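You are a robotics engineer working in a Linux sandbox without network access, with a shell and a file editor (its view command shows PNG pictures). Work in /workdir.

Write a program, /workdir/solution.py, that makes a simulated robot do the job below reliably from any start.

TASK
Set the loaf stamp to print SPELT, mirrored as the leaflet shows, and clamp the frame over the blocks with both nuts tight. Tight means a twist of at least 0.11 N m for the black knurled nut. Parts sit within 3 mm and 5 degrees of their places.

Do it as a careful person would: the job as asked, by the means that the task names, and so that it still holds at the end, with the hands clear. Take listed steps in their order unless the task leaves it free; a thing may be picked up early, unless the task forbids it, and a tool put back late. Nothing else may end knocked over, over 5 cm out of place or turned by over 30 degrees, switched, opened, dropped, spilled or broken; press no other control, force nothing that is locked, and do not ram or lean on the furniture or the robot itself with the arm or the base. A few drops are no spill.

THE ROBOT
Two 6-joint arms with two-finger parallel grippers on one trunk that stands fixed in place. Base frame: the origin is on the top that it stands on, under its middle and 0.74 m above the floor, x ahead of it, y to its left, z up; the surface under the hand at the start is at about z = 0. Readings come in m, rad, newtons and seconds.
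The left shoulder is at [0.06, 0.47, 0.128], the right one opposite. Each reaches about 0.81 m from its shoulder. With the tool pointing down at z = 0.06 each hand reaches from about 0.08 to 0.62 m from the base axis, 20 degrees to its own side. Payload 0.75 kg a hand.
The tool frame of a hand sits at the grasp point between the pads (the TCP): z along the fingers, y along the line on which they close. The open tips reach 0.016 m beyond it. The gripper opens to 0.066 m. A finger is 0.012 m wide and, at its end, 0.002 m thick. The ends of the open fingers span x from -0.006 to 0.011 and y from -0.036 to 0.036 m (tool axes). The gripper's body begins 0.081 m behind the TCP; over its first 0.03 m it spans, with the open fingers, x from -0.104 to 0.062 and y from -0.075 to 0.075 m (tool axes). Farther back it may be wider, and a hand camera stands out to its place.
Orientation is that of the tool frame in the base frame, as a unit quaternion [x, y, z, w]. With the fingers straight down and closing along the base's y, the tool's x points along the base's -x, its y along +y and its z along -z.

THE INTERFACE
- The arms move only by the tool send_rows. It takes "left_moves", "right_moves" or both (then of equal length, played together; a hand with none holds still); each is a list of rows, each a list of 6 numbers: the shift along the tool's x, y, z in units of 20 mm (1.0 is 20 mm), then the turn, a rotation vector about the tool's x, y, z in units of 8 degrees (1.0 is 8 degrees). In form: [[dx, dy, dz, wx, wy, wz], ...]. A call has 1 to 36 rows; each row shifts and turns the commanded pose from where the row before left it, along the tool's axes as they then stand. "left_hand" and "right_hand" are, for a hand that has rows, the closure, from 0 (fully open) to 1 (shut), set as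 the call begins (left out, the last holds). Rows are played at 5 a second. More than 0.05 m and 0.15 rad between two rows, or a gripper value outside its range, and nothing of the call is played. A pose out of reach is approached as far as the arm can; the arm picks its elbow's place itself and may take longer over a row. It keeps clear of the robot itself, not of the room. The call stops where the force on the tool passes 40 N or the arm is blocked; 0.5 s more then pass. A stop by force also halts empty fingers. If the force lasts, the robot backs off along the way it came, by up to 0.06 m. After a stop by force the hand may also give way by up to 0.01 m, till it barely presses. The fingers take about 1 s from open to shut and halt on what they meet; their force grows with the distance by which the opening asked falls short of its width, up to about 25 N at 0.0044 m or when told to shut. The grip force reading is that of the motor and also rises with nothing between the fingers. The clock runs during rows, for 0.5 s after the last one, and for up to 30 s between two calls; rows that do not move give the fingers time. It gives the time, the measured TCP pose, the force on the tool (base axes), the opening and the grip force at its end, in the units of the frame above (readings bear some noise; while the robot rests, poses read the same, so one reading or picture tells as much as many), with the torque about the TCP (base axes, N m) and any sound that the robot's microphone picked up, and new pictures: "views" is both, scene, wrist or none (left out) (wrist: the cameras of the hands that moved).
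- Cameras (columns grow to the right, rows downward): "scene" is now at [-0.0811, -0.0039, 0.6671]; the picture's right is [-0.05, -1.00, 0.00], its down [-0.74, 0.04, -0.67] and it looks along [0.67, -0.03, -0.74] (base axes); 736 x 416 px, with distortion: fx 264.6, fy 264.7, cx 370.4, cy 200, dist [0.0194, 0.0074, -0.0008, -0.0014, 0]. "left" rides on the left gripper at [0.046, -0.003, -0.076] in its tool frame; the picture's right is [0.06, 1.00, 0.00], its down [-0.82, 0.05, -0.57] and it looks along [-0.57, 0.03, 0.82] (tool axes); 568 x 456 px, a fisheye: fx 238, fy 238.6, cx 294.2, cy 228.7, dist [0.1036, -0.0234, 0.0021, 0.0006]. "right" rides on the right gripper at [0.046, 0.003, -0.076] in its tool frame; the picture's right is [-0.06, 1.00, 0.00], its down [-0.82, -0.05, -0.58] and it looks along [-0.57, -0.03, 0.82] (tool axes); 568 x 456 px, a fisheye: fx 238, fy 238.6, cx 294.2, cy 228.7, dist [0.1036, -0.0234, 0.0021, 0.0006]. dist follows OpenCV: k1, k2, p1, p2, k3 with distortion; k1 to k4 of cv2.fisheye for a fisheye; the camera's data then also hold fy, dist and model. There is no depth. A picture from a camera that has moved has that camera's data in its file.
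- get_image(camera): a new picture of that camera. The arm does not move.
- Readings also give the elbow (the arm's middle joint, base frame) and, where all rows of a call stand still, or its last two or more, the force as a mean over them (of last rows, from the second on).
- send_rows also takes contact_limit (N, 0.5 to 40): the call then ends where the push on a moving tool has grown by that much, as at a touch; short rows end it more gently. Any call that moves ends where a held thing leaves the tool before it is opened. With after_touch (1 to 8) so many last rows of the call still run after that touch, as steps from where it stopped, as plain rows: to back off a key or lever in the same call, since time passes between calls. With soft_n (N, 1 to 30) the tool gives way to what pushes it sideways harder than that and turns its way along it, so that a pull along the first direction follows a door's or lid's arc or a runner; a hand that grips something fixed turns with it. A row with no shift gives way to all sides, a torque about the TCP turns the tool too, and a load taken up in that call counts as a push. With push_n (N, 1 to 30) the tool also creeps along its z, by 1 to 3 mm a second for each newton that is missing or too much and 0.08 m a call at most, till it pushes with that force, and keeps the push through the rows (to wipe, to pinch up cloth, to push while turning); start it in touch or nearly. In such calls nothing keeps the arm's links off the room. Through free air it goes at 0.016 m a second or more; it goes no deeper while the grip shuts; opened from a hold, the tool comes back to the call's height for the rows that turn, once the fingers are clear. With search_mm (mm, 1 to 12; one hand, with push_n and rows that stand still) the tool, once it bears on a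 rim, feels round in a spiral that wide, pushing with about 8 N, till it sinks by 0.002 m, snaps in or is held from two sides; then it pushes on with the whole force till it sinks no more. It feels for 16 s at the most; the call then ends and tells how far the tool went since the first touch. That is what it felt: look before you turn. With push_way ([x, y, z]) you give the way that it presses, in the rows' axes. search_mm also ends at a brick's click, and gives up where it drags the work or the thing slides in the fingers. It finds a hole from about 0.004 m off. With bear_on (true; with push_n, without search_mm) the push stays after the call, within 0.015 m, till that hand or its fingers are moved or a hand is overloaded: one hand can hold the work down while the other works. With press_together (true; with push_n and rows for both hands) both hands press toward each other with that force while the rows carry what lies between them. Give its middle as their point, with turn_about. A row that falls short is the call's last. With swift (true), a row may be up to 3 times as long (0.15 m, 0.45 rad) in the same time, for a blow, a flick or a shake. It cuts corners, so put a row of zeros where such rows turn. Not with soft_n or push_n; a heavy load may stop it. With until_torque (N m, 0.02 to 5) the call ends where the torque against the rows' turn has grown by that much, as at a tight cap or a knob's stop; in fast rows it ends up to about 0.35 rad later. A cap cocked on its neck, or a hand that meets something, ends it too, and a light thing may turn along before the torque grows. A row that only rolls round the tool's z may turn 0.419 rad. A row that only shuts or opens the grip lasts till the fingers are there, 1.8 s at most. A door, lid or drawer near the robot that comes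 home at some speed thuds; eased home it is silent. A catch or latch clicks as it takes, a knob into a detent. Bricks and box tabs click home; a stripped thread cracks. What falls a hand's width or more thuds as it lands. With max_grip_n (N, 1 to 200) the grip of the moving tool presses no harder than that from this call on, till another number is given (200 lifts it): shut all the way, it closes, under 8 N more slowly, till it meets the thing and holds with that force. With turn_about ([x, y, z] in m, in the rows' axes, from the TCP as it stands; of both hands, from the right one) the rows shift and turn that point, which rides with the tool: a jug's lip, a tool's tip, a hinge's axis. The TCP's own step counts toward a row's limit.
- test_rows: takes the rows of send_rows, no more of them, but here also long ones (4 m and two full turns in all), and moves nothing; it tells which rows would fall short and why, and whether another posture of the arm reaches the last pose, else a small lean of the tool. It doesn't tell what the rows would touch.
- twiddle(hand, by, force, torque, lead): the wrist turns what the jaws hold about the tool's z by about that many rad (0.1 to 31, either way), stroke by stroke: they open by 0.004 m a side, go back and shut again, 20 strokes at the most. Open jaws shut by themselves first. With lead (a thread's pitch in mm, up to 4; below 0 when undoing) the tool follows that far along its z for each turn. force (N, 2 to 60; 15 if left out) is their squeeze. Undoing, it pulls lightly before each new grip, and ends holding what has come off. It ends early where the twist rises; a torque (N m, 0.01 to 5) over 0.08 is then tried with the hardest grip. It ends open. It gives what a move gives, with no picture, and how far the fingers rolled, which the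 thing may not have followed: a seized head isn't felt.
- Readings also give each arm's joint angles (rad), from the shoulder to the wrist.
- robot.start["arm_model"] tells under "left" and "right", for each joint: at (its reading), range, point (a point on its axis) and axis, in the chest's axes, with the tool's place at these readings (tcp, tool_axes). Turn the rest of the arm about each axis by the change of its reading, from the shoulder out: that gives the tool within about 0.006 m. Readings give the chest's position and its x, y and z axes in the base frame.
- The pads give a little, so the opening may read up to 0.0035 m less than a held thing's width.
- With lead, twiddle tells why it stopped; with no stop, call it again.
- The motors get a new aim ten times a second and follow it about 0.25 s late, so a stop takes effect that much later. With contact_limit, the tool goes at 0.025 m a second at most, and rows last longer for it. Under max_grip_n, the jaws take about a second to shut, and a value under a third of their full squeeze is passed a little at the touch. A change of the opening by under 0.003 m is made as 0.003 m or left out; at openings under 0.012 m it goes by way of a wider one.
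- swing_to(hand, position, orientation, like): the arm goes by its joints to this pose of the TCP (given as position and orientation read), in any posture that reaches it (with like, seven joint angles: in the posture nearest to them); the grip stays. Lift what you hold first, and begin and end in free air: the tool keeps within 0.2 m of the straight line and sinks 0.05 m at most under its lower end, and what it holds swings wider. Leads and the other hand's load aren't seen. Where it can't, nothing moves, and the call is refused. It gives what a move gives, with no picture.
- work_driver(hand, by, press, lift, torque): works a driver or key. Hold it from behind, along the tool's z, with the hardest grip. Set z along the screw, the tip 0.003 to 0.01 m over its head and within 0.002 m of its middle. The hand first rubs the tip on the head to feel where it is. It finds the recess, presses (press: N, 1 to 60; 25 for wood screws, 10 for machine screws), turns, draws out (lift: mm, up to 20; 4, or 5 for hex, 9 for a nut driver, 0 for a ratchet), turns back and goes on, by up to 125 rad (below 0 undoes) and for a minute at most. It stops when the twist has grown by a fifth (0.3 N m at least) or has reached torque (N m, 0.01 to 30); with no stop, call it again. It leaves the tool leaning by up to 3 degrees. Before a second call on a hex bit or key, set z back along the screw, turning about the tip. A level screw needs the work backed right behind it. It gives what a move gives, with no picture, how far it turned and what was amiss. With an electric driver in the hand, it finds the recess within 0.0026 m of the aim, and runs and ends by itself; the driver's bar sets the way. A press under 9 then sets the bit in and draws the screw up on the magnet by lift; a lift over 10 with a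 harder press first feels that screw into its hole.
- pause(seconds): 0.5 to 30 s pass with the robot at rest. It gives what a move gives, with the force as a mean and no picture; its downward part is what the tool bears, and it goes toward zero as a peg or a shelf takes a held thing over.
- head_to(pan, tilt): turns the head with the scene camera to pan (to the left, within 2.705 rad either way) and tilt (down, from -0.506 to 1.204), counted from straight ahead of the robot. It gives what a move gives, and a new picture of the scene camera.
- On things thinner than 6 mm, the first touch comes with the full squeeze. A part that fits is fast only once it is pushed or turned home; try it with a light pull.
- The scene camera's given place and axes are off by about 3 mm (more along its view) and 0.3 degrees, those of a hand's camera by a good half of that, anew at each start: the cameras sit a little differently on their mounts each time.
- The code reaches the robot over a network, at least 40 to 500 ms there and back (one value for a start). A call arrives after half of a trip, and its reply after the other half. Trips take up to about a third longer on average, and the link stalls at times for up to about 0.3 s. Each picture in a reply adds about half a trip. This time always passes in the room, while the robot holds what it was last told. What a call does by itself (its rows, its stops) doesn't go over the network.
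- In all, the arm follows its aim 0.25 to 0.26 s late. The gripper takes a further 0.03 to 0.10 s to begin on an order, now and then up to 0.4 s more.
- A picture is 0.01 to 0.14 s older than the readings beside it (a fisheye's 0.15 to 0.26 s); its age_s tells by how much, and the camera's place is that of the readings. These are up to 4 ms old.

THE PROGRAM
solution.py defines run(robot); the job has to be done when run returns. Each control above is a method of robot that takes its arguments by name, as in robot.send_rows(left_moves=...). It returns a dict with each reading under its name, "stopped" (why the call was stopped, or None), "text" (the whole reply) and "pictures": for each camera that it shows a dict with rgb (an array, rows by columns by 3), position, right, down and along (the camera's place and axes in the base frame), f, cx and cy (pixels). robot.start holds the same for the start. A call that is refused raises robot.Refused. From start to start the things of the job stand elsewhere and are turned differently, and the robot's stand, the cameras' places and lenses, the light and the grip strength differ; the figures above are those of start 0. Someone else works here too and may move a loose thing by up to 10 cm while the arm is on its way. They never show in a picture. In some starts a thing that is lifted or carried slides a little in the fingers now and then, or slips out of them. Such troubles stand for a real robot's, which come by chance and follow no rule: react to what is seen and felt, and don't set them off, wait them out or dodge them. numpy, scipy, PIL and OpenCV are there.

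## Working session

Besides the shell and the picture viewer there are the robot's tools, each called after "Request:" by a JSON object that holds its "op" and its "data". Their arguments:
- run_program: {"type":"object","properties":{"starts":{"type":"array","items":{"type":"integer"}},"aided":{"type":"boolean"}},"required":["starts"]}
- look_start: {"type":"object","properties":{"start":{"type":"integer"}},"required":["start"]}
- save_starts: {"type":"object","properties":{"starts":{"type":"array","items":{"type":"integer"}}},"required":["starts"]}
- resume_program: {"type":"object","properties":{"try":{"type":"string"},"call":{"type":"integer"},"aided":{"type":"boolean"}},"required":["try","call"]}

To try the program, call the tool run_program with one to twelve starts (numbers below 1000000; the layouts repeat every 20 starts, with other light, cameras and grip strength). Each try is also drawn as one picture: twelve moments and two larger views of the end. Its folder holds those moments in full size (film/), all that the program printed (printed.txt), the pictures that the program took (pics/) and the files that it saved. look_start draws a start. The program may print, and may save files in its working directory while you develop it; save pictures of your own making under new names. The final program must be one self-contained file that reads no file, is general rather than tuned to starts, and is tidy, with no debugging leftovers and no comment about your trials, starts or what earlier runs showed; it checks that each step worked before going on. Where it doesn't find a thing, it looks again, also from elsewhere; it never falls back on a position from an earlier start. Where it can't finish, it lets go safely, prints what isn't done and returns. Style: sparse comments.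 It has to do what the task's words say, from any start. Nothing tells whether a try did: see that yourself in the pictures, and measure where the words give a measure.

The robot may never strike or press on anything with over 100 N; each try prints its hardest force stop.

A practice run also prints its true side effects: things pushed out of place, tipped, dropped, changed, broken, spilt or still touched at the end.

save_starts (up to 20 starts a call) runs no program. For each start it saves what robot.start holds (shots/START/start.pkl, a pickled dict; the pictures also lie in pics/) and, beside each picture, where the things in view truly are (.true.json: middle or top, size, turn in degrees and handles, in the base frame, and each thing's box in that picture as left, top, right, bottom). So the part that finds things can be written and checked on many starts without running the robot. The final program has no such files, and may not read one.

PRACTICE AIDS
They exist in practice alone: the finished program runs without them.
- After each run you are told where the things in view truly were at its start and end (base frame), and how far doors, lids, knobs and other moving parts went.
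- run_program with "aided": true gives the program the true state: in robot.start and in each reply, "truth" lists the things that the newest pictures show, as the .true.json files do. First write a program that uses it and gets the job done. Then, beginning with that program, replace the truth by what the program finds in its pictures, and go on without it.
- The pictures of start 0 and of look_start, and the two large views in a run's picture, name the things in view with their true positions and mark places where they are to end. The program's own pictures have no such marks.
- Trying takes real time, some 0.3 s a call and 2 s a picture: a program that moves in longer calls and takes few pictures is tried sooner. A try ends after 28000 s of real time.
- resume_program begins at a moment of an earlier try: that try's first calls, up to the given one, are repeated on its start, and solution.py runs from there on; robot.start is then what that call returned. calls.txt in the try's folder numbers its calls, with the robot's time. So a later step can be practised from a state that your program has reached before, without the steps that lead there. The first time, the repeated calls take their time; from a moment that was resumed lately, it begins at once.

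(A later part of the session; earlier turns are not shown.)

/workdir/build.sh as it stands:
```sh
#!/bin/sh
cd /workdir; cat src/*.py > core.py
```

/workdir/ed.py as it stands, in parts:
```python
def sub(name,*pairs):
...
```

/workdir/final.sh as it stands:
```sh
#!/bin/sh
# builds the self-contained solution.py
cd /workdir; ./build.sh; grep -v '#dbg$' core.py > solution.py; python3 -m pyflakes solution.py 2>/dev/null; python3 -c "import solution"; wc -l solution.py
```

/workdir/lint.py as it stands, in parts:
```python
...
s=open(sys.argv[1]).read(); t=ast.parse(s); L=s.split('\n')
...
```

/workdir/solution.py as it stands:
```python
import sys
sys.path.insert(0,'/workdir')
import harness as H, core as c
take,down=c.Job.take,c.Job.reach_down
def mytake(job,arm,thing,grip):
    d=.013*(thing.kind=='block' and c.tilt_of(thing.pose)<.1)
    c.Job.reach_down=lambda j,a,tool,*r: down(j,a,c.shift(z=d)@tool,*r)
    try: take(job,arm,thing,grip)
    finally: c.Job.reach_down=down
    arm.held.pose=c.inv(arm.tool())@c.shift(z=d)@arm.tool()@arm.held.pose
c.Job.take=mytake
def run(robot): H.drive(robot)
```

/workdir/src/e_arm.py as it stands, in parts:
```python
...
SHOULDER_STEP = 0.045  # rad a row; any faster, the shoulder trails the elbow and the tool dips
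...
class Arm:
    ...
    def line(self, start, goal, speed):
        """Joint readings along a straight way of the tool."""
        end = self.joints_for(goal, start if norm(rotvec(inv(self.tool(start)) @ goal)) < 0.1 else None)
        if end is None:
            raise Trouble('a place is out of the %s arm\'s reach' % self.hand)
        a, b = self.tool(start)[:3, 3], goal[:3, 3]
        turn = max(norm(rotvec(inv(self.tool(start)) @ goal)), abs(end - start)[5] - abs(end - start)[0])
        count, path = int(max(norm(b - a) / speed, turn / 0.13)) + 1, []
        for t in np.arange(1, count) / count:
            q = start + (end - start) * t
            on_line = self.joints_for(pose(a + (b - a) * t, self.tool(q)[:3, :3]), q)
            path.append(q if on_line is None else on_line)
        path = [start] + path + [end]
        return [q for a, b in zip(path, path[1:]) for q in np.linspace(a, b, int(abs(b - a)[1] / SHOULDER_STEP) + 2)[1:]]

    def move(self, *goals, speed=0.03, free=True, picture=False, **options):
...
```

```bash
cd /workdir && ./final.sh && python3 lint.py solution.py; cat lint.py; sed -n 1,335p solution.py
```

```text
1719 solution.py
unused local board_edges {'fine', 'eye'}
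unused local frame_edges {'eye'}
unused local nut_edges {'fine'}
spacing 477
line 933 121
False 1720
import ast,re,sys,collections
s=open(sys.argv[1]).read(); t=ast.parse(s); L=s.split('\n')
names=collections.Counter(re.findall(r'[A-Za-z_]\w*',s))
for n in ast.walk(t):
    if isinstance(n,(ast.FunctionDef,ast.ClassDef)) and names[n.name]<2 and n.name not in('run','__init__'): print('unused',n.name)
    if isinstance(n,ast.Attribute) and isinstance(n.ctx,ast.Store) and len(re.findall(r'\.'+n.attr+r'\b',s))<2: print('unused attr',n.attr)
    if isinstance(n,ast.FunctionDef):
        st={x.id for x in ast.walk(n) if isinstance(x,ast.Name) and isinstance(x.ctx,ast.Store)}|{a.arg for a in n.args.args}
        ld={x.id for x in ast.walk(n) if isinstance(x,ast.Name) and isinstance(x.ctx,ast.Load)}
        u=st-ld-{'_','self'}
        if u: print('unused local',n.name,u)
for n in t.body:
    if isinstance(n,ast.Assign):
        for x in ast.walk(n.targets[0]):
            if isinstance(x,ast.Name) and names[x.id]<2: print('unused const',x.id)
    if isinstance(n,(ast.Import,ast.ImportFrom)):
        for a in n.names:
            if names[a.asname or a.name]<2: print('unused import',a.name)
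for i,l in enumerate(L):
    if len(l)>120 or l!=l.rstrip(): print('line',i+1,len(l))
    if l.startswith('# ------') and (L[i-1] or L[i-2] or not L[i-3]): print('spacing',i+1)
print('dbg' in s, len(L))
"""Sets the loaf stamp to print SPELT and clamps the frame over the blocks with both nuts.

The head camera finds the board and the stock. Each arm learns its errors from pictures of the stock and
looks for the parts with its hand's camera. A part is measured in the fingers together with the stock, lowered,
and looked at once more. Poses are 4 x 4 matrices in the base frame, lengths are in metres.
"""
import collections
import copy
import functools
import itertools

import cv2
import numpy as np
from scipy.ndimage import gaussian_filter, map_coordinates
from scipy.optimize import least_squares
from scipy.spatial.transform import Rotation

MM = 0.001
DEG = np.pi / 180
EX, EY, EZ = np.eye(3)


class Trouble(Exception):
    """A step did not work; the job looks at things afresh."""


class Blocked(Trouble):
    """An arm ran into something."""


# ---------------------------------------------------------------- geometry

def pose(position=(0, 0, 0), turn=(0, 0, 0)):
    m = np.eye(4)
    turn = np.asarray(turn, float)
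    m[:3, :3] = turn if turn.ndim == 2 else cv2.Rodrigues(turn)[0]
    m[:3, 3] = position
    return m


def shift(x=0.0, y=0.0, z=0.0):
    return pose((x, y, z))


def spin(axis, angle):
    return pose(turn=np.asarray(axis) * angle)


def inv(m):
    return pose(-m[:3, :3].T @ m[:3, 3], m[:3, :3].T)


def apply(m, points):
    return np.asarray(points, float) @ m[:3, :3].T + m[:3, 3]


def rotvec(r):
    return Rotation.from_matrix(r[:3, :3]).as_rotvec()


def twist(m):
    return np.r_[m[:3, 3], rotvec(m)]


def yaw_of(m):
    return np.arctan2(m[1, 0] - m[0, 1], m[0, 0] + m[1, 1])


def tilt_of(m):
    return np.arccos(np.clip(m[2, 2], -1, 1))


def levelled(m, z=None):
    return pose((m[0, 3], m[1, 3], m[2, 3] if z is None else z), EZ * yaw_of(m))


def norm(v):
    return np.linalg.norm(v, axis=-1)


def unit(v):
    return v / (norm(v)[..., None] + 1e-12)


def gap(a, b):
    return norm(a[:2, 3] - b[:2, 3])


def grid(xs, ys, z=0.0):
    x, y = np.meshgrid(xs, ys)
    return np.stack([x, y, np.full(x.shape, z)], -1)


def box(x, y, z0, z1, at=0.0):
    """A box as its middle and half sizes; the arguments are in mm."""
    return np.array([[at, 0, (z0 + z1) / 2], [x, y, (z1 - z0) / 2]]) * MM


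def box_distance(points, b):
    d = np.abs(points - b[0]) - b[1]
    return norm(np.maximum(d, 0)) + np.minimum(d.max(-1), 0)


def hidden(points, eye, b, grow):
    """Which points the box hides from the eye."""
    way = eye - points
    way = np.where(np.abs(way) < 1e-9, 1e-9, way)
    t0, t1 = (b[0] - b[1] - grow - points) / way, (b[0] + b[1] + grow - points) / way
    return np.maximum(np.minimum(t0, t1).max(-1), 0) < np.minimum(np.maximum(t0, t1).min(-1), 1)


# ---------------------------------------------------------------- the parts
# The stock's origin is the middle of its top, x along the row, y away from the triangle.
# The board's origin is on its top, that of every other part in the middle of its underside.

BOARD_TOP = 12 * MM
STOCK_HEIGHT = 32 * MM
PITCH = 28 * MM
POCKET_DEPTH = 10 * MM
STUD_X = 116 * MM
STUD_TOP = 20 * MM
BLOCK_TOP = 34 * MM
GLYPH_Z = 35.7 * MM
FRAME_TOP = 8 * MM
NUT_TOP = 13 * MM
NUT_RADIUS = 12.9 * MM

# Pockets in the leaflet's order, counted from the middle of the row.
SETTING = [(-3, 'ear'), (3, 'ear'), (2, 'S'), (1, 'P'), (0, 'E'), (-1, 'L'), (-2, 'T')]

# Raised strokes in mm, as seen from above with the triangle nearest.
GLYPHS = {
    'ear': [[(0, -11.5), (0, 11.4)]] + [[(-5.8, y + 4.9), (0, y), (5.8, y + 4.9)] for y in (-6, -0.5, 5)],
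    'S': [[(-5.8, 7.1), (-2.55, 9.55), (1.85, 9.75), (5.4, 7.65), (6.35, 4.3), (4.2, 1.2), (-4.2, -1.2),
           (-6.35, -4.3), (-5.4, -7.65), (-1.85, -9.75), (2.55, -9.55), (5.8, -7.1)]],
    'P': [[(6.1, -10), (6.1, 10), (-2, 10), (-5.1, 8.1), (-6.3, 4.6), (-5.6, 1.6), (-3, -0.7), (6.1, -1.2)]],
    'E': [[(-6.3, 10), (6, 10), (6, -10), (-6.3, -10)], [(6, 0.9), (-2.7, 0.9)]],
    'L': [[(5.7, 9.9), (5.7, -9.9), (-6.2, -9.9)]],
    'T': [[(-7.3, 9.9), (7.3, 9.9)], [(0, 9.9), (0, -9.9)]],
    'O': [[(7 * np.sin(a), 10 * np.cos(a)) for a in np.arange(13) * np.pi / 6]],
    'Y': [[(-6.9, 9.9), (0, 0), (6.9, 9.9)], [(0, 0), (0, -9.9)]],
}
STROKES = {name: np.array([pair for line in lines for pair in zip(line, line[1:])]) * MM
           for name, lines in GLYPHS.items()}

BOXES = {
    'board': [box(420, 170, -12, 0)],
    'leaflet': [box(212, 3, 0, 306)],
    'stock': [box(140, 45, -32, 0), box(3, 3, 0, 20, at=116), box(3, 3, 0, 20, at=-116)],
    'block': [box(11.85, 14.85, 11, 33.7), box(11.85, 19, 1.5, 11), box(10.5, 17.5, 0, 1.5)],
    'frame': [box(133, 5.6, 0, 8) + [EY * y * MM, EY * 0] for y in (-21.4, 21.4)]
             + [box(17.7, 27, 0, 8, at=x) for x in (-115.3, 115.3)],
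    'nut': [box(12, 12, 0, 13)],
}
MIDDLES = {'block': EZ * 18 * MM, 'frame': EZ * FRAME_TOP / 2, 'nut': EZ * NUT_TOP / 2}

# What rises across an edge: brightness, the look of metal, or any colour either way.
BRIGHT, METAL, ANY = range(3)


def stroke_radius(glyph):
    return (1.15 if glyph == 'ear' else 1.6) * MM


def stroke_distance(glyph, xy):
    """Distance of points from the raised strokes of a glyph, below zero within them."""
    a, b = STROKES[glyph][:, 0], STROKES[glyph][:, 1]
    d = xy[..., None, :2] - a
    t = np.clip((d * (b - a)).sum(-1) / ((b - a) ** 2).sum(-1), 0, 1)
    return norm(d - t[..., None] * (b - a)).min(-1) - stroke_radius(glyph)


def edge_points(points, along, toward, channel, weight):
    """Rows of point, direction, side on which the channel is higher, channel and weight."""
    n = len(points)
    return np.c_[points, np.broadcast_to(along, (n, 3)), np.broadcast_to(toward, (n, 3)),
                 np.full(n, channel), np.full(n, weight)]


def edge(a, b, toward, step, channel=BRIGHT, weight=1.0):
    a, b = np.asarray(a, float), np.asarray(b, float)
    n = max(2, round(norm(b - a) / step))
    return edge_points(a + (b - a) * (np.arange(n)[:, None] + 0.5) / n, unit(b - a), toward, channel, weight)


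def sides(x, y, z, trim, at=0.0):
    """The four sides of a level rectangle as their two ends and outward normal."""
    for normal, along, out, length in ((EX, EY, x, y), (-EX, EY, x, y), (EY, EX, y, x), (-EY, EX, y, x)):
        middle = normal * out + [at, 0, z]
        yield middle - along * (length - trim), middle + along * (length - trim), normal


def ring(radius, z, count, at=0.0):
    a = np.arange(count) * 2 * np.pi / count
    out = np.c_[np.cos(a), np.sin(a), 0 * a]
    return out * radius + [at, 0, z], np.cross(EZ, out), out


def board_edges(eye, fine):
    return np.vstack([edge(a, b, -n, 12 * MM) for a, b, n in sides(0.42, 0.17, 0, 5 * MM)])


def stock_edges(eye, fine):
    rows = []
    for a, b, n in sides(0.14, 0.045, 0, 5 * MM):
        if (eye - a) @ n < 0:
            rows.append(edge(a, b, n, 4 * MM))
        elif fine:
            rows.append(edge(a, b, -n, 4 * MM, weight=0.3))
        if (eye - a) @ n > 0.01 and not fine:
            rows.append(edge(a - EZ * STOCK_HEIGHT, b - EZ * STOCK_HEIGHT, -EZ, 4 * MM, weight=0.5))
    if fine:
        corners = np.array([[-7.3, -42.2, 0], [7.3, -42.2, 0], [0, -31.8, 0]]) * MM
        for a, b in zip(corners, np.roll(corners, 1, 0)):
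            rows.append(edge(0.85 * a + 0.15 * b, 0.15 * a + 0.85 * b, corners.mean(0) - (a + b) / 2, 1.2 * MM))
        for k in range(-3, 4):
            rows += [edge(a, b, n, 3 * MM) for a, b, n in sides(12.6 * MM, 19.6 * MM, 0, 2 * MM, k * PITCH)]
    return np.vstack(rows)


def frame_edges(eye, fine):
    rows = [edge(a, b, -n, 3 * MM, METAL) for a, b, n in sides(0.133, 0.027, FRAME_TOP, 7 * MM)]
    rows += [edge(a, b, n, 3 * MM, METAL) for a, b, n in sides(97.6 * MM, 15.8 * MM, FRAME_TOP, 2 * MM)]
    if fine:
        rows += [edge_points(*ring(3.7 * MM, FRAME_TOP, 12, x), METAL, 1.0) for x in (-STUD_X, STUD_X)]
    return np.vstack(rows)


def nut_edges(eye, fine):
    rows = []
    for z, side in ((NUT_TOP, 1), (0, -1)):
        points, along, out = ring(NUT_RADIUS, z, 60)
        outline = (((eye - points) * out).sum(1) > 0) != ((eye[2] - z) * side > 0)
        rows.append(edge_points(points, along, out + EZ * side, BRIGHT, 1.0)[outline])
    return np.vstack(rows)


def glyph_edges(glyph, eye):
    rows, radius = [], stroke_radius(glyph)
    for a, b in STROKES[glyph]:
        line = edge(np.r_[a, GLYPH_Z], np.r_[b, GLYPH_Z], EZ, 1.2 * MM)
        along, ends = line[0, 3:6], np.c_[[a, b], [GLYPH_Z] * 2]
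        sight = unit(eye - line[0, :3])
        across, ahead = unit(np.cross(along, sight)), unit(along - sight * (along @ sight))
        for points, way, out in ((line[:, :3], along, across), (line[:, :3], along, -across),
                                 (ends[:1], across, -ahead), (ends[1:], across, ahead)):
            rows.append(edge_points(points + out * radius, way, out, BRIGHT, 1.0))
    e = np.vstack(rows)
    beyond = e[:, :3] + e[:, 6:9] * 1.2 * MM
    on_plane = beyond + (eye - beyond) * ((GLYPH_Z - beyond[:, 2]) / (eye[2] - beyond[:, 2]))[:, None]
    return e[stroke_distance(glyph, on_plane) > 0.9 * MM]


def block_edges(glyph, eye):
    rows = []

    def add(a, b, n, m):
        """The edge between the faces with the normals n and m; outlines count most."""
        facing = int((eye - a) @ n > 0) + int((eye - a) @ m > 0)
        if facing:
            rows.append(edge(a, b, n, 2 * MM, ANY, 0.6 if facing == 1 else 0.2))

    for (middle, half), lowest in zip(BOXES['block'], (False, True)):
        top, foot = middle[2] + half[2], middle[2] - half[2]
        for a, b, n in sides(half[0], half[1], top, 1.5 * MM):
            if not lowest or n[1]:
                add(a, b, n, EZ)
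        if lowest:
            for a, b, n in sides(half[0], half[1], foot, 1.5 * MM):
                add(a, b, n, -EZ)
        for i, j in itertools.product((-1, 1), repeat=2):
            corner = np.array([i * half[0], j * half[1], 0])
            add(corner + EZ * (foot + MM), corner + EZ * (top - MM), EX * i, EY * j)
    e = np.vstack(rows)
    for b in BOXES['block'][:2]:
        e = e[~hidden(e[:, :3], eye, b, -0.2 * MM)]
    if glyph and unit(eye - EZ * GLYPH_Z)[2] > 0.4:
        e = np.vstack([e, glyph_edges(glyph, eye)])
    return e


def hull_points(kind, out=-0.8 * MM):
    """Points along a part's edges, so far outside them."""
    if kind == 'nut':
        return np.vstack([ring(NUT_RADIUS + out, z, 20)[0] for z in (-out, NUT_TOP + out)])
    if kind == 'frame':
        return np.vstack([edge(a, b, n, 10 * MM)[:, :3] for z in (1.5 * MM, 6.5 * MM)
                          for x, y in ((0.132 + out, 0.026 + out), (0.0986 - out, 0.0168 - out))
                          for a, b, n in sides(x, y, z, 0)])
    steps = np.array([s for s in itertools.product((-1, 0, 1), repeat=3) if s.count(0) < 2])
    points = np.vstack([middle + steps * (half + out) for middle, half in BOXES['block'][:2]])
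    return points[Thing('block', shift()).distance(points) > out - MM]


def resting(kind, turn):
    """The pose in which the part, turned so, rests on the level with its middle over the origin."""
    m = turn @ shift(*-MIDDLES[kind])
    return shift(z=0.8 * MM - apply(m, hull_points(kind))[:, 2].min()) @ m


class Thing:
    """A thing with its pose; parts are the things fitted to it, with their poses in its axes."""

    def __init__(self, kind, place, glyph=None):
        self.kind, self.pose, self.glyph = kind, place, glyph
        self.parts, self.score = {}, 0.0

    def edges(self, eye, fine):
        if self.kind == 'block':
            return block_edges(self.glyph, eye)
        own = {'board': board_edges, 'stock': stock_edges, 'frame': frame_edges, 'nut': nut_edges}[self.kind]
        rows = [own(eye, fine)]
        for part in self.parts.values() if fine else ():
            local = apply(inv(part.pose), eye)
            if part.kind == 'frame' or part.glyph and unit(local - EZ * GLYPH_Z)[2] > 0.6:
                e = glyph_edges(part.glyph, local) if part.glyph else frame_edges(local, False)
                turn = part.pose[:3, :3].T
                rows.append(np.c_[apply(part.pose, e[:, :3]), e[:, 3:6] @ turn, e[:, 6:9] @ turn, e[:, 9:] * [1, 0.2]])
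        return np.vstack(rows)

    def distance(self, points):
        local = apply(inv(self.pose), points)
        return np.min([box_distance(local, b) for b in BOXES[self.kind]], 0)

    def middle(self):
        return apply(self.pose, MIDDLES[self.kind])

    def at(self, place):
        moved = copy.copy(self)
        moved.pose = place
        return moved


# ---------------------------------------------------------------- seeing
```

```bash
cd /workdir && sed -n 335,775p solution.py
```

```text
# Outline of a finger as its camera sees it: tool axes in mm, y counted from the pad.
FINGER_OUTLINE = np.array([[8, -1.5, 21], [-3.5, -1.5, 20], [-38, 7, -48], [-22, 6, -57], [-22, 6, -70],
                           [10, 8, -76], [24, 60, -70], [27, 40, -45], [26.5, 24, -42], [25, 18, -38]]) * MM


def camera_pose(picture):
    axes = np.array([picture['right'], picture['down'], picture['along']]).T
    return pose(picture['position'], Rotation.from_matrix(axes).as_matrix())


def sample(image, uv):
    flat = np.ascontiguousarray(uv.reshape(-1, uv.shape[-2], 2), np.float32)
    return cv2.remap(image, flat, None, cv2.INTER_LINEAR).reshape(uv.shape[:-1] + image.shape[2:])


class View:
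    """A picture with its camera's pose; given their opening, a hand's own fingers are masked out."""

    def __init__(self, picture, camera, tool=None, width=None):
        self.picture, self.camera, self.tool = picture, camera, tool
        self.rgb = cv2.GaussianBlur(picture['rgb'].astype(np.float32), (0, 0), 0.6)
        rows, columns = self.rgb.shape[:2]
        free = np.zeros((rows, columns), np.uint8)
        free[1:-1, 1:-1] = 1
        if tool is not None:
            free &= cv2.circle(np.zeros_like(free), (columns // 2, rows // 2), round(0.486 * columns), 1, -1)
        if width is not None:
            for side in (-1, 1):
                c = (FINGER_OUTLINE + EY * width / 2) * [1, side, 1]
                outline = np.vstack([np.linspace(a, b, 8) for a, b in zip(c, np.roll(c, -1, 0))])
                cv2.fillPoly(free, [self.project(apply(tool, outline)).round().astype(np.int32)], 0)
            body = grid([-21 * MM], np.linspace(-1, 1, 30) ** 3 * 0.3, -63 * MM)[:, 0]
            outline = np.vstack([self.project(apply(tool, body)), [[columns + 50, rows + 50], [-50, rows + 50]]])
            cv2.fillPoly(free, [outline.round().astype(np.int32)], 0)
            free = cv2.erode(free, np.ones((7, 7), np.uint8))
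        self.free = free.astype(np.float32)

    def moved(self, by):
        view = copy.copy(self)
        view.camera = by @ self.camera
        return view

    def project(self, points):
        p, k = self.picture, self.picture['dist']
        x, y, z = np.moveaxis(apply(inv(self.camera), points), -1, 0)
        if p['model'] == 'fisheye':
            r = np.hypot(x, y) + 1e-12
            angle = np.minimum(np.arctan2(r, z), 1.8)
            scale = angle * np.polyval([k[3], k[2], k[1], k[0], 1], angle ** 2) / r
            u, v = x * scale, y * scale
        else:
            x, y = x / np.maximum(z, 0.01), y / np.maximum(z, 0.01)
            r2 = x * x + y * y
            scale = np.polyval([k[4], k[1], k[0], 1], r2)
            u = x * scale + 2 * k[2] * x * y + k[3] * (r2 + 2 * x * x)
            v = y * scale + k[2] * (r2 + 2 * y * y) + 2 * k[3] * x * y
        return np.stack([p['f'] * u + p['cx'], p['fy'] * v + p['cy']], -1)

    def colours(self, points):
        """The colours at these points, and which of the points the picture shows."""
        uv = self.project(points)
        return sample(self.rgb, uv), sample(self.free, uv) > 0.99

    def unhidden(self, points, others):
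        seen = np.ones(points.shape[:-1], bool)
        points = points + unit(self.camera[:3, 3] - points) * 2.2 * MM
        for other in others:
            back = inv(other.pose)
            local, eye = apply(back, points), apply(back, self.camera[:3, 3])
            for b in BOXES[other.kind]:
                seen &= ~hidden(local, eye, b, 1.2 * MM)
        return seen

    def find_edges(self, thing, reach, others=()):
        """Looks for each of the thing's edge points across its edge, this many pixels to both sides."""
        e = thing.edges(apply(inv(thing.pose), self.camera[:3, 3]), reach < (4 if self.tool is None else 7))
        points = apply(thing.pose, e[:, :3])
        uv = self.project(points)
        seen = (sample(self.free, uv) > 0.99) & self.unhidden(points, others)
        if not seen.any():
            return np.zeros((0, 9))
        e, uv = e[seen], uv[seen]
        along, toward = (self.project(apply(thing.pose, e[:, :3] + 1e-4 * e[:, i:i + 3])) - uv for i in (3, 6))
        along = unit(along)
        normal = along[:, ::-1] * [-1, 1]
        normal *= np.where((toward * normal).sum(1) < 0, -1, 1)[:, None]
        steps = np.arange(-reach - 1.5, reach + 1.6, 0.5)
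        line = uv[:, None] + steps[:, None] * normal[:, None]
        rgb = sum(sample(self.rgb, line + o * along[:, None]) for o in (-1.2, 0, 1.2)) / 3
        free = sample(self.free, line) > 0.99
        rise, level, steps = rgb[:, 4:] - rgb[:, :-4], (rgb[:, 4:] + rgb[:, :-4]).mean(2) / 2 + 5, steps[2:-2]
        tint = rgb[..., 2].sum(1, keepdims=True) / (rgb[..., 0].sum(1, keepdims=True) + 1)
        change, bluer = norm(rise) / 1.7, np.maximum(rise[..., 2] - 0.85 * tint * rise[..., 0], 0)
        rise = np.choose(e[:, 9:10].astype(int), [rise.mean(2), bluer + 0.3 * change, change])
        peak = (rise[:, 1:-1] >= rise[:, :-2]) & (rise[:, 1:-1] > rise[:, 2:]) & free[:, 5:-1] & free[:, 1:-5]
        strength = np.where(peak, (rise / level)[:, 1:-1], 0)
        n = np.arange(len(e))
        i = (strength * np.exp(-0.7 * (steps[1:-1] / reach) ** 2)).argmax(1)
        a, b, c = rise[n, i], rise[n, i + 1], rise[n, i + 2]
        offset = steps[i + 1] + np.clip(0.25 * (a - c) / np.minimum(a - 2 * b + c, -1e-6), -0.5, 0.5)
        trust = np.clip(strength[n, i] / (0.3 if thing.kind in ('stock', 'nut') and reach > 3 else 0.08) - 0.3, 0, 1)
        return np.c_[e[:, :3], uv + offset[:, None] * normal, normal, e[:, 10], trust]


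def fit(thing, views, spread, reaches=(6, 4, 2.5, 2), others=()):
    """Fits the thing's edges to the views, its pose being known within spread (its own axes).

    Gives the thing at the fitted pose, the share of its edges that were found, and how many were in sight.
    """
    prior, stiffness = thing.pose, np.diag((0.5 / np.asarray(spread, float)) ** 2)
    slack = 2.0 if thing.kind == 'nut' else 0.9
    for reach in reaches:
        found = [(v, v.find_edges(thing, reach, others)) for v in views]
        found = [(v, f) for v, f in found if len(f)]
        if not found:
            return thing, 0.0, 0
        weight, trust = np.vstack([f for _, f in found])[:, 7:].T
        for _ in range(3):
            errors, slopes = [], []
            for v, f in found:
                uv = v.project(apply(thing.pose, f[None, :, :3] + np.vstack([[0, 0, 0], np.eye(3)])[:, None] * 1e-5))
                slope = ((uv[1:] - uv[0]) * f[:, 5:7]).sum(2).T / 1e-5
                errors.append(((f[:, 3:5] - uv[0]) * f[:, 5:7]).sum(1))
                slopes.append(np.c_[slope, np.cross(f[:, :3], slope)])
            error, slope = np.concatenate(errors), np.vstack(slopes)
            w = 0.25 * weight * trust / (1 + (error / max(slack - 0.2, 0.5 * reach - 0.5)) ** 2) ** 2
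            step = np.linalg.solve(slope.T @ (slope * w[:, None]) + stiffness,
                                   slope.T @ (w * error) - stiffness @ twist(inv(prior) @ thing.pose))
            thing = thing.at(thing.pose @ pose(step[:3], step[3:]))
    return thing, (weight * trust * (np.abs(error) < slack)).sum() / weight.sum(), len(weight)


def spread(xy, z, tilt, yaw):
    return [xy * MM, xy * MM, z * MM, tilt * DEG, tilt * DEG, yaw * DEG]


def within(xy, x, y):
    return (np.abs(xy[..., 0]) < x) & (np.abs(xy[..., 1]) < y)



# ---------------------------------------------------------------- spotting things that stand upright

def outline_contrasts(kind, xy):
    """Pairs of where the thing is and where, right beside that, it is not."""
    if kind == 'board':
        body = within(xy, 0.42, 0.17)
        return [(body & ~within(xy, 0.4, 0.15), within(xy, 0.44, 0.19) & ~body)]
    if kind == 'stock':
        body = within(xy, 0.141, 0.054)
        return [(body & ~within(xy, 0.12, 0.035), within(xy, 0.155, 0.066) & ~body)]
    body = within(xy - [0, 0.03, 0], 0.215, 0.02)
    return [(body, within(xy - [0, 0.022, 0], 0.24, 0.028) & ~body)]


def spot_outline(view, kind, middle, extent, turns):
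    """The likeliest level place of a large thing within extent of middle, and its contrast there."""
    size, res = {'board': (0.5, 4 * MM), 'leaflet': (0.26, 3 * MM), 'stock': (0.17, 2 * MM)}[kind]
    n = round(size / res)
    xs, ys = (m + res * np.arange(-n - round(e / res), n + round(e / res) + 1) for m, e in zip(middle, extent))
    rgb, seen = view.colours(grid(xs, ys, middle[2] - (kind == 'stock') * STOCK_HEIGHT / 2))
    red, green, blue = np.moveaxis(np.log(rgb + 10), -1, 0)
    feature = {'board': blue, 'stock': red - 1.3 * green, 'leaflet': blue - red}[kind]
    feature = np.where(seen, feature, np.median(feature[seen])).astype(np.float32)
    cells, best = grid(*[res * np.arange(-n, n + 1)] * 2), (-np.inf, None)
    for turn in turns:
        scores = np.min([cv2.matchTemplate(feature, np.float32(a / a.sum() - b / b.sum()), cv2.TM_CCORR)
                         for a, b in outline_contrasts(kind, apply(spin(EZ, -turn), cells))], 0)
        _, score, _, (i, j) = cv2.minMaxLoc(scores)
        if score > best[0]:
            best = score, pose((xs[i + n], ys[j + n], middle[2]), EZ * turn)
    return Thing(kind, best[1]), best[0]


def triangle_contrast(view, stock):
    """Above zero where the white triangle lies on the side that the stock's pose says."""
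    spots = grid(np.linspace(-2, 2, 3) * MM, np.array([-40, -38, -36, 36, 38, 40]) * MM)
    rgb, seen = view.colours(apply(stock.pose, spots))
    return np.log((rgb[:3, :, 2].mean() + 5) / (rgb[3:, :, 2].mean() + 5)) if seen.all() else 0.0


def disc(radius):
    return cv2.getStructuringElement(cv2.MORPH_ELLIPSE, (2 * radius + 1,) * 2)


def ground_picture(view, z, reach=0.2):
    """The picture laid flat on a level at 1 mm a cell: the cells' places, colours, and which are seen."""
    cells = grid(*[c + np.arange(-reach, reach, MM) for c in view.camera[:2, 3]], z)
    rgb, seen = view.colours(cells)
    return cells, rgb, seen & (unit(view.camera[:3, 3] - cells)[..., 2] > 0.55)


def peaks(score, least, apart):
    at = np.argwhere((score > least) & (score >= cv2.dilate(score, disc(apart))))
    return sorted(at, key=lambda p: -score[tuple(p)])


def ink_of(glyph, xy):
    return np.clip(0.5 - stroke_distance(glyph, xy) / (1.5 * MM), 0, 1)


def centred(rows):
    return unit(rows - rows.mean(-1, keepdims=True))


GLYPH_MASK = disc(14) > 0
GLYPH_GUESSES = [(g, a * DEG) for g in GLYPHS for a in range(0, 360, 10)]
GLYPH_INKS = centred(np.float32([ink_of(g, apply(spin(EZ, -a), grid(*[np.arange(-14, 15) * MM] * 2)[GLYPH_MASK]))
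                                 for g, a in GLYPH_GUESSES]))


def likeness(view, block):
    """How well the top of the block shows its glyph, up to 1."""
    cells = grid(np.arange(-9.5, 10) * MM, np.arange(-12.5, 13) * MM, GLYPH_Z)
    rgb, seen = view.colours(apply(block.pose, cells))
    if seen.mean() < 0.8:
        return 0.0
    return -centred(rgb[seen, 0]) @ centred(ink_of(block.glyph, cells[seen]))


def spot_blocks(view, foot):
    """Blocks that show their glyph and stand at about this height, each with its likeness."""
    cells, rgb, seen = ground_picture(view, foot + GLYPH_Z)
    ink = 1 - (rgb[..., 0] + 3) / (cv2.morphologyEx(rgb[..., 0], cv2.MORPH_CLOSE, disc(5)) + 3)
    inside = cv2.erode(np.pad(seen[12:-12, 12:-12], 12).astype(np.uint8), disc(11))
    found = []
    for row, column in peaks(cv2.GaussianBlur(ink * (ink > 0.3) * seen, (0, 0), 6) * inside, 0.06, 10)[:30]:
        patches = np.lib.stride_tricks.sliding_window_view(ink[row - 22:row + 23, column - 22:column + 23], (29, 29))
        scores = centred(patches[:, :, GLYPH_MASK]) @ GLYPH_INKS.T
        best, tried = (0, None), []
        for k in np.argsort(-scores.max((0, 1)))[:12]:
            glyph, turn = GLYPH_GUESSES[k]
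            if scores[..., k].max() < 0.55 or len(tried) == 2 or glyph in tried:
                continue
            tried.append(glyph)
            i, j = np.unravel_index(scores[..., k].argmax(), scores.shape[:2])
            block = Thing('block', pose(cells[row + i - 8, column + j - 8] - EZ * GLYPH_Z, EZ * turn), glyph)
            block, share, _ = fit(block, [view], spread(3, 2, 0.01, 8), (3, 2))
            best = max(best, (likeness(view, block) * (share > 0.5), block), key=lambda b: b[0])
        if best[0] > 0.72:
            found.append(best)
    return found


def shows_end(view, frame):
    """Whether the edges of one of the frame's ends are where its pose says."""
    found = view.find_edges(frame, 2)
    found = found[(np.abs(found[:, 0]) > 0.132) | (np.abs(found[:, 0]) > 0.097) & (np.abs(found[:, 1]) < 0.015)]
    if len(found) < 6:
        return False
    error = ((found[:, 3:5] - view.project(apply(frame.pose, found[:, :3]))) * found[:, 5:7]).sum(1)
    return np.mean(found[:, 8] * (np.abs(error) < 1)) > 0.45


def spot_nuts(view, foot):
    """Nuts that lie at about this height, each with the share of its outline that shows."""
    cells, rgb, seen = ground_picture(view, foot + NUT_TOP / 2)
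    red = np.log(rgb[..., 0] + 5)
    body, beside = np.pad(disc(10), 12), disc(22) - np.pad(disc(17), 5)
    inside = cv2.erode(np.pad(seen[8:-8, 8:-8], 8).astype(np.uint8), disc(14))
    contrast = cv2.filter2D(red, -1, np.float32(beside / beside.sum() - body / body.sum()))
    found = []
    for row, column in peaks(contrast * inside, 0.7, 15)[:6]:
        nut = Thing('nut', pose(cells[row, column] - EZ * NUT_TOP / 2))
        nut, share, _ = fit(nut, [view], spread(4, 0.1, 0.01, 0.01), (5, 3, 3))
        if share > 0.7 and is_black(view, nut):
            found.append((share, nut))
    return found


def is_black(view, nut):
    rgb, seen = view.colours(apply(nut.pose, ring(8 * MM, NUT_TOP, 24)[0]))
    if seen.mean() < 0.3:
        return False
    red, green, _ = np.percentile(rgb[seen], 70, 0)
    return red < 1.35 * green + 3 and red < 0.5 * np.percentile(view.rgb[view.free > 0, 0], 80)


# ---------------------------------------------------------------- spotting parts that lie any way up

def colour_votes(view, kind, board):
    """From -1 to 1 for each pixel, whether it has this kind's colour; the board's colour is the yardstick."""
    rgb, seen = view.colours(apply(board.pose, grid(np.arange(-0.4, 0.41, 0.01), np.arange(-0.16, 0.17, 0.01))))
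    rgb = rgb[seen] if seen.any() else view.rgb[view.free > 0]
    light = np.median(rgb[rgb[:, 1] >= np.median(rgb[:, 1])], 0)
    red, green, blue = np.moveaxis(np.log((cv2.GaussianBlur(view.rgb, (0, 0), 0.7) + 4) / (light + 4)), -1, 0)
    if kind == 'block':
        yellow, shade = (green - blue - 1.06 * (red - green) - 0.042) / 0.025, np.clip(-1.25 - 2.5 * red, 0, 2)
        yellow -= cv2.medianBlur(np.uint8(np.clip(yellow + 1.2, 0, 2) * 100), 121) / 100  # shadows are yellowish too
        votes = np.clip(yellow, 0, np.clip(2 - shade, 0, 1)) + np.clip(yellow + 6 * shade, -1, 0)
        votes = cv2.morphologyEx(cv2.medianBlur(np.float32(votes), 5), cv2.MORPH_CLOSE, disc(3))
    elif kind == 'frame':
        votes = np.clip((blue - red - 0.2 * np.maximum(red, -0.4) - 0.07) / 0.08, -1, 1)
    else:
        votes = np.clip(np.minimum((-1.0 - red) / 0.2, (blue - red) / 0.1 + 0.5), -1, 1)
    return np.float32(votes) * view.free


def stray_spots(view, kind, board, others):
    """Places, each with its strength, that have this kind's colour and that none of the other things explains."""
    cells, _, seen = ground_picture(view, BOARD_TOP)
    seen &= cv2.erode(view.unhidden(cells, others).astype(np.uint8), disc(3)) > 0
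    seen &= within(apply(inv(board.pose), cells), 0.47, 0.27)
    mask = np.uint8(seen & (sample(colour_votes(view, kind, board), view.project(cells)) > 0.3))
    mask = cv2.morphologyEx(mask, cv2.MORPH_OPEN, disc(3 if kind == 'frame' else 5))
    size, least = {'block': (12, 0.35), 'nut': (8, 0.4), 'frame': (45, 0.08)}[kind]
    strength, eye = cv2.GaussianBlur(np.float32(mask), (0, 0), size), view.camera[:3, 3]
    return [(strength[tuple(p)], eye + (cells[tuple(p)] - eye) * (eye[2] - 0.03) / (eye[2] - BOARD_TOP))
            for p in peaks(strength, least, size)[:3]]


def vote_space(views, kind, board, others, cells):
    """For each cell in space, how well the views agree that it lies within a thing of this kind."""
    def spread_out(coarse):
        return coarse.repeat(2, 0).repeat(2, 1).repeat(2, 2)

    votes, coarse = np.zeros(cells.shape[:-1], np.float32), cells[::2, ::2, ::2]
    for view in views:
        vote = sample(colour_votes(view, kind, board), view.project(cells).reshape(len(cells), -1, 2))
        telling, eye = view.unhidden(coarse, others), view.camera[:3, 3]
        if kind == 'frame':  # the leaflet and the walls are as grey as it is
            behind = eye + (coarse - eye) * (eye[2] - BOARD_TOP) / np.maximum(eye[2] - coarse[..., 2:], MM)
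            telling &= within(apply(inv(board.pose), behind) + EY * 0.1, 0.6, 0.28)
        votes += np.minimum(vote.reshape(votes.shape), spread_out(telling) * 1.0) / len(views)
    for other in [board] + others:
        near = spread_out(other.distance(coarse)) < 4 * MM
        votes[near] = np.where(other.distance(cells[near]) < -3 * MM, -1, votes[near])
    return votes


def likely_poses(kind, votes, corner, res, rng):
    """Poses at which the part fills the voted space, found by climbing from many, the best first."""
    inner, outer = hull_points(kind), hull_points(kind, 5 * MM)
    points = np.vstack([inner, outer]) - MIDDLES[kind]
    penalty, wanted = (1, 14) if kind == 'frame' else (0.5, 40)
    weights = np.r_[np.full(len(inner), 1 / len(inner)), np.full(len(outer), -penalty / len(outer))]
    size, count = np.ptp(points, axis=0) / 2, 3200
    scale = np.r_[np.sqrt(size / size.min()), 1 / norm(size * (1 - np.eye(3)))]
    chance = gaussian_filter(np.maximum(votes, 0) ** 3, 0.25 * norm(size) / res).ravel().astype(float) ** 2 + 1e-30
    at = np.c_[np.unravel_index(rng.choice(chance.size, count, p=chance / chance.sum()), votes.shape)] * res
    turns = rng.normal(size=(count, 4))
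    if kind == 'frame':
        turns[:, :2] *= rng.choice([0, 0, 0.05, 0.2], (count, 1))
        at[::3, 2] = BOARD_TOP + FRAME_TOP / 2 - corner[2]
    turns = Rotation.from_quat(turns)
    stages = (1.8, 0.15 * norm(size)), (1.0, 0.06 * norm(size)), (0.6, 2 * MM), (0.5, MM)
    for stage, (blur, step) in enumerate(stages):
        field, best = gaussian_filter(votes, blur), np.full(len(at), -np.inf)
        if stage == 2 and kind != 'frame':
            flips = Rotation.create_group('O')[np.arange(len(at)) % 24]
            at, turns = at[np.arange(len(at)) // 24], turns[np.arange(len(at)) // 24] * flips
        for length in np.r_[0, np.linspace(1, 0.3, 30)] * step:
            moves = rng.normal(size=(len(at), 6)) * length * scale * (rng.random((len(at), 6)) < 0.4)
            new_at, new_turns = at + turns.apply(moves[:, :3]), turns * Rotation.from_rotvec(moves[:, 3:])
            cells = (new_turns.as_matrix() @ points.T + new_at[..., None]) / res
            score = map_coordinates(field, cells.transpose(1, 0, 2), order=1, cval=-1) @ weights
            better = (score > best)[:, None]
            at, best = np.where(better, new_at, at), np.maximum(score, best)
            turns = Rotation.from_quat(np.where(better, new_turns.as_quat(), turns.as_quat()))
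        keep = np.argsort(-best)[:max(len(at) // 2, 800)]
        at, turns, best = at[keep], turns[keep], best[keep]
    shapes = []
    for score, middle, turn in zip(best, at + corner, turns.as_matrix()):
        place = pose(middle, turn) @ shift(*-MIDDLES[kind])
        shape = apply(place, inner)
        if len(shapes) < wanted and all(norm(shape[:, None] - other).min(1).max() > 7 * MM for other in shapes):
            shapes.append(shape)
            yield score, place


def ink_on_top(views, block, others):
    """Near 1 where the ink that shows on the block lies on its top, near -1 where it lies on its sides."""
    (middle, half), top, total = BOXES['block'][0], 0, 0.2
    for view, normal in itertools.product(views, np.vstack([np.eye(3), -np.eye(3)])):
        face = np.roll(grid(*[np.linspace(-0.7, 0.7, 12)] * 2, normal.sum()), np.abs(normal).argmax() + 1, -1)
        face = apply(block.pose, middle + face * half + EZ * 2 * MM * normal[2] - EZ * 22 * MM * (normal[2] < 0))
        facing = unit(view.camera[:3, 3] - face[6, 6]) @ block.pose[:3, :3] @ normal
        if facing > 0.15:
            rgb, seen = view.colours(face)
            seen &= view.unhidden(face, others)
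            ink = facing * np.mean(seen & (rgb[..., 0] < 0.5 * np.percentile(rgb[..., 0], 85)))
            top, total = top + ink * (1 if normal[2] > 0 else -1), total + ink
    return top / total


def fit_jointly(thing, views, others):
    """Fits a thing to views whose cameras may each be a little off; gives it with the share of its edges found."""
    for reaches in ((7, 5), (5, 3), (3, 2)):
        thing = fit(thing, views, spread(2, 2, 6, 6), reaches, others)[0]
        seen, shares, counts = zip(*(fit(thing, [v], spread(1.5, 1.5, 0.01, 0.01), reaches, others) for v in views))
        offsets = np.array([thing.pose[:3, 3] - s.pose[:3, 3] for s in seen])
        views = [view.moved(shift(*offset)) for view, offset in zip(views, offsets - offsets.mean(0))]
    return thing, np.dot(shares, counts) / (sum(counts) + 1), views


def sinks_into(thing, stock):
    depth = -stock.distance(apply(thing.pose, hull_points(thing.kind))).min()
    return depth > 5 * MM + POCKET_DEPTH * (thing.kind != 'frame')


def spot_stray(views, kind, point, board, others):
    """A part near the point that may lie any way up, or None."""
    reach, res = (0.2, 3 * MM) if kind == 'frame' else (0.066, 2 * MM)
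    steps, corner = np.arange(2 * round(reach / res)) * res, np.r_[point[:2] - reach, -6 * MM]
    cells = corner + np.stack(np.meshgrid(steps, steps, np.arange(2 * round(0.066 / res)) * res, indexing='ij'), -1)
    others = [t for t in others if t.distance(point) < 2 * reach]
    votes, found = vote_space(views, kind, board, others, cells), []
    for seed in range(3):
        for score, place in likely_poses(kind, votes, corner, res, np.random.default_rng(seed)):
            if score > 0.35:
                thing, share, aligned = fit_jointly(usual_way(Thing(kind, place)), views, others)
                ink = ink_on_top(aligned, thing, others) if kind == 'block' else 0
                share *= kind != 'frame' or any(shows_end(view, thing) for view in aligned)
                share *= not any(t.kind == 'stock' and sinks_into(thing, t) for t in others)
                found.append((share + 0.5 * score + 0.2 * ink, share, thing, aligned))
        _, share, thing, aligned = max(found, key=lambda f: f[0], default=(0, 0, None, None))
        read = kind == 'block' and found and with_glyph(thing, aligned, others)
        if read or share > 0.7 - 0.06 * seed:
            return read or usual_way(thing)
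    return None


def with_glyph(block, views, others):
    """The block with its glyph, or None; a wanted block that lies is left unread till it has been stood up."""
    reads = [(score, read.at(block.pose @ read.pose)) for view in views
             for score, read in spot_blocks(view.moved(inv(block.pose)), 0) if norm(read.pose[:3, 3]) < 12 * MM]
    if not reads:
        return None
    read = fit_jointly(max(reads, key=lambda r: r[0])[1], views, others)[0]
    return read if tilt_of(read.pose) < 50 * DEG or read.glyph not in dict(SETTING).values() else None


def usual_way(thing):
    """Turns the axes of a nut or frame, which its shape leaves open, so that z points upward."""
    if thing.kind == 'block':
        return thing
    x, _, z = thing.pose[:3, :3].T
    z = z * (1 if z[2] > 0 else -1)
    x = unit(np.cross(np.cross(EZ, z + 1e-9), z)) if thing.kind == 'nut' else x
    return thing.at(pose(thing.middle(), np.c_[x, np.cross(z, x), z]) @ shift(*-MIDDLES[thing.kind]))
```

```bash
cd /workdir && tail -c 200 src/c_vision.py | cat -A | tail -5; head -5 src/d_spot.py | cat -A | cut -c1-60; cat > e1.py <<'E'
from ed import sub
sub('e_arm.py',
'''        path = [start] + path + [end]
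        return [q for a, b in zip(path, path[1:]) for q in np.linspace(a, b, int(abs(b - a)[1] / SHOULDER_STEP) + 2)[1:]]
''',
'''        return [q for a, b in zip([start] + path, path + [end])
                for q in np.linspace(a, b, int(abs(b - a)[1] / SHOULDER_STEP) + 2)[1:]]
''')
p='/workdir/src/c_vision.py'; s=open(p).read(); open(p,'w').write(s.rstrip('\n')+'\n')
E
PYTHONPATH=. python3 e1.py; ./final.sh; python3 lint.py solution.py; cp solution.py good_v3.py; rm -rf src_v2f; cp -r src src_v3
```

```text
    return thing, (weight * trust * (np.abs(error) < slack)).sum() / weight.sum(), len(weight)$
$
$
def spread(xy, z, tilt, yaw):$
    return [xy * MM, xy * MM, z * MM, tilt * DEG, tilt * DEG, yaw * DEG]$
$
$
def within(xy, x, y):$
    return (np.abs(xy[..., 0]) < x) & (np.abs(xy[..., 1]) < 
$
1719 solution.py
unused local board_edges {'eye', 'fine'}
unused local frame_edges {'eye'}
unused local nut_edges {'fine'}
spacing 477
False 1720
```

```bash
cd /workdir && python3 - <<'E'
p='/workdir/src/d_spot.py'; s=open(p).read(); print(repr(s[:80])); open(p,'w').write('\n\n'+s.lstrip('\n'))
E
./final.sh; python3 lint.py solution.py; cp solution.py good_v3.py; rm -rf src_v3; cp -r src src_v3; grep -n "open(\|import " solution.py
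```

```text
'\n\ndef within(xy, x, y):\n    return (np.abs(xy[..., 0]) < x) & (np.abs(xy[..., 1]'
1719 solution.py
unused local board_edges {'eye', 'fine'}
unused local frame_edges {'eye'}
unused local nut_edges {'fine'}
spacing 477
False 1720
7:import collections
8:import copy
9:import functools
10:import itertools
12:import cv2
13:import numpy as np
14:from scipy.ndimage import gaussian_filter, map_coordinates
15:from scipy.optimize import least_squares
16:from scipy.spatial.transform import Rotation
```

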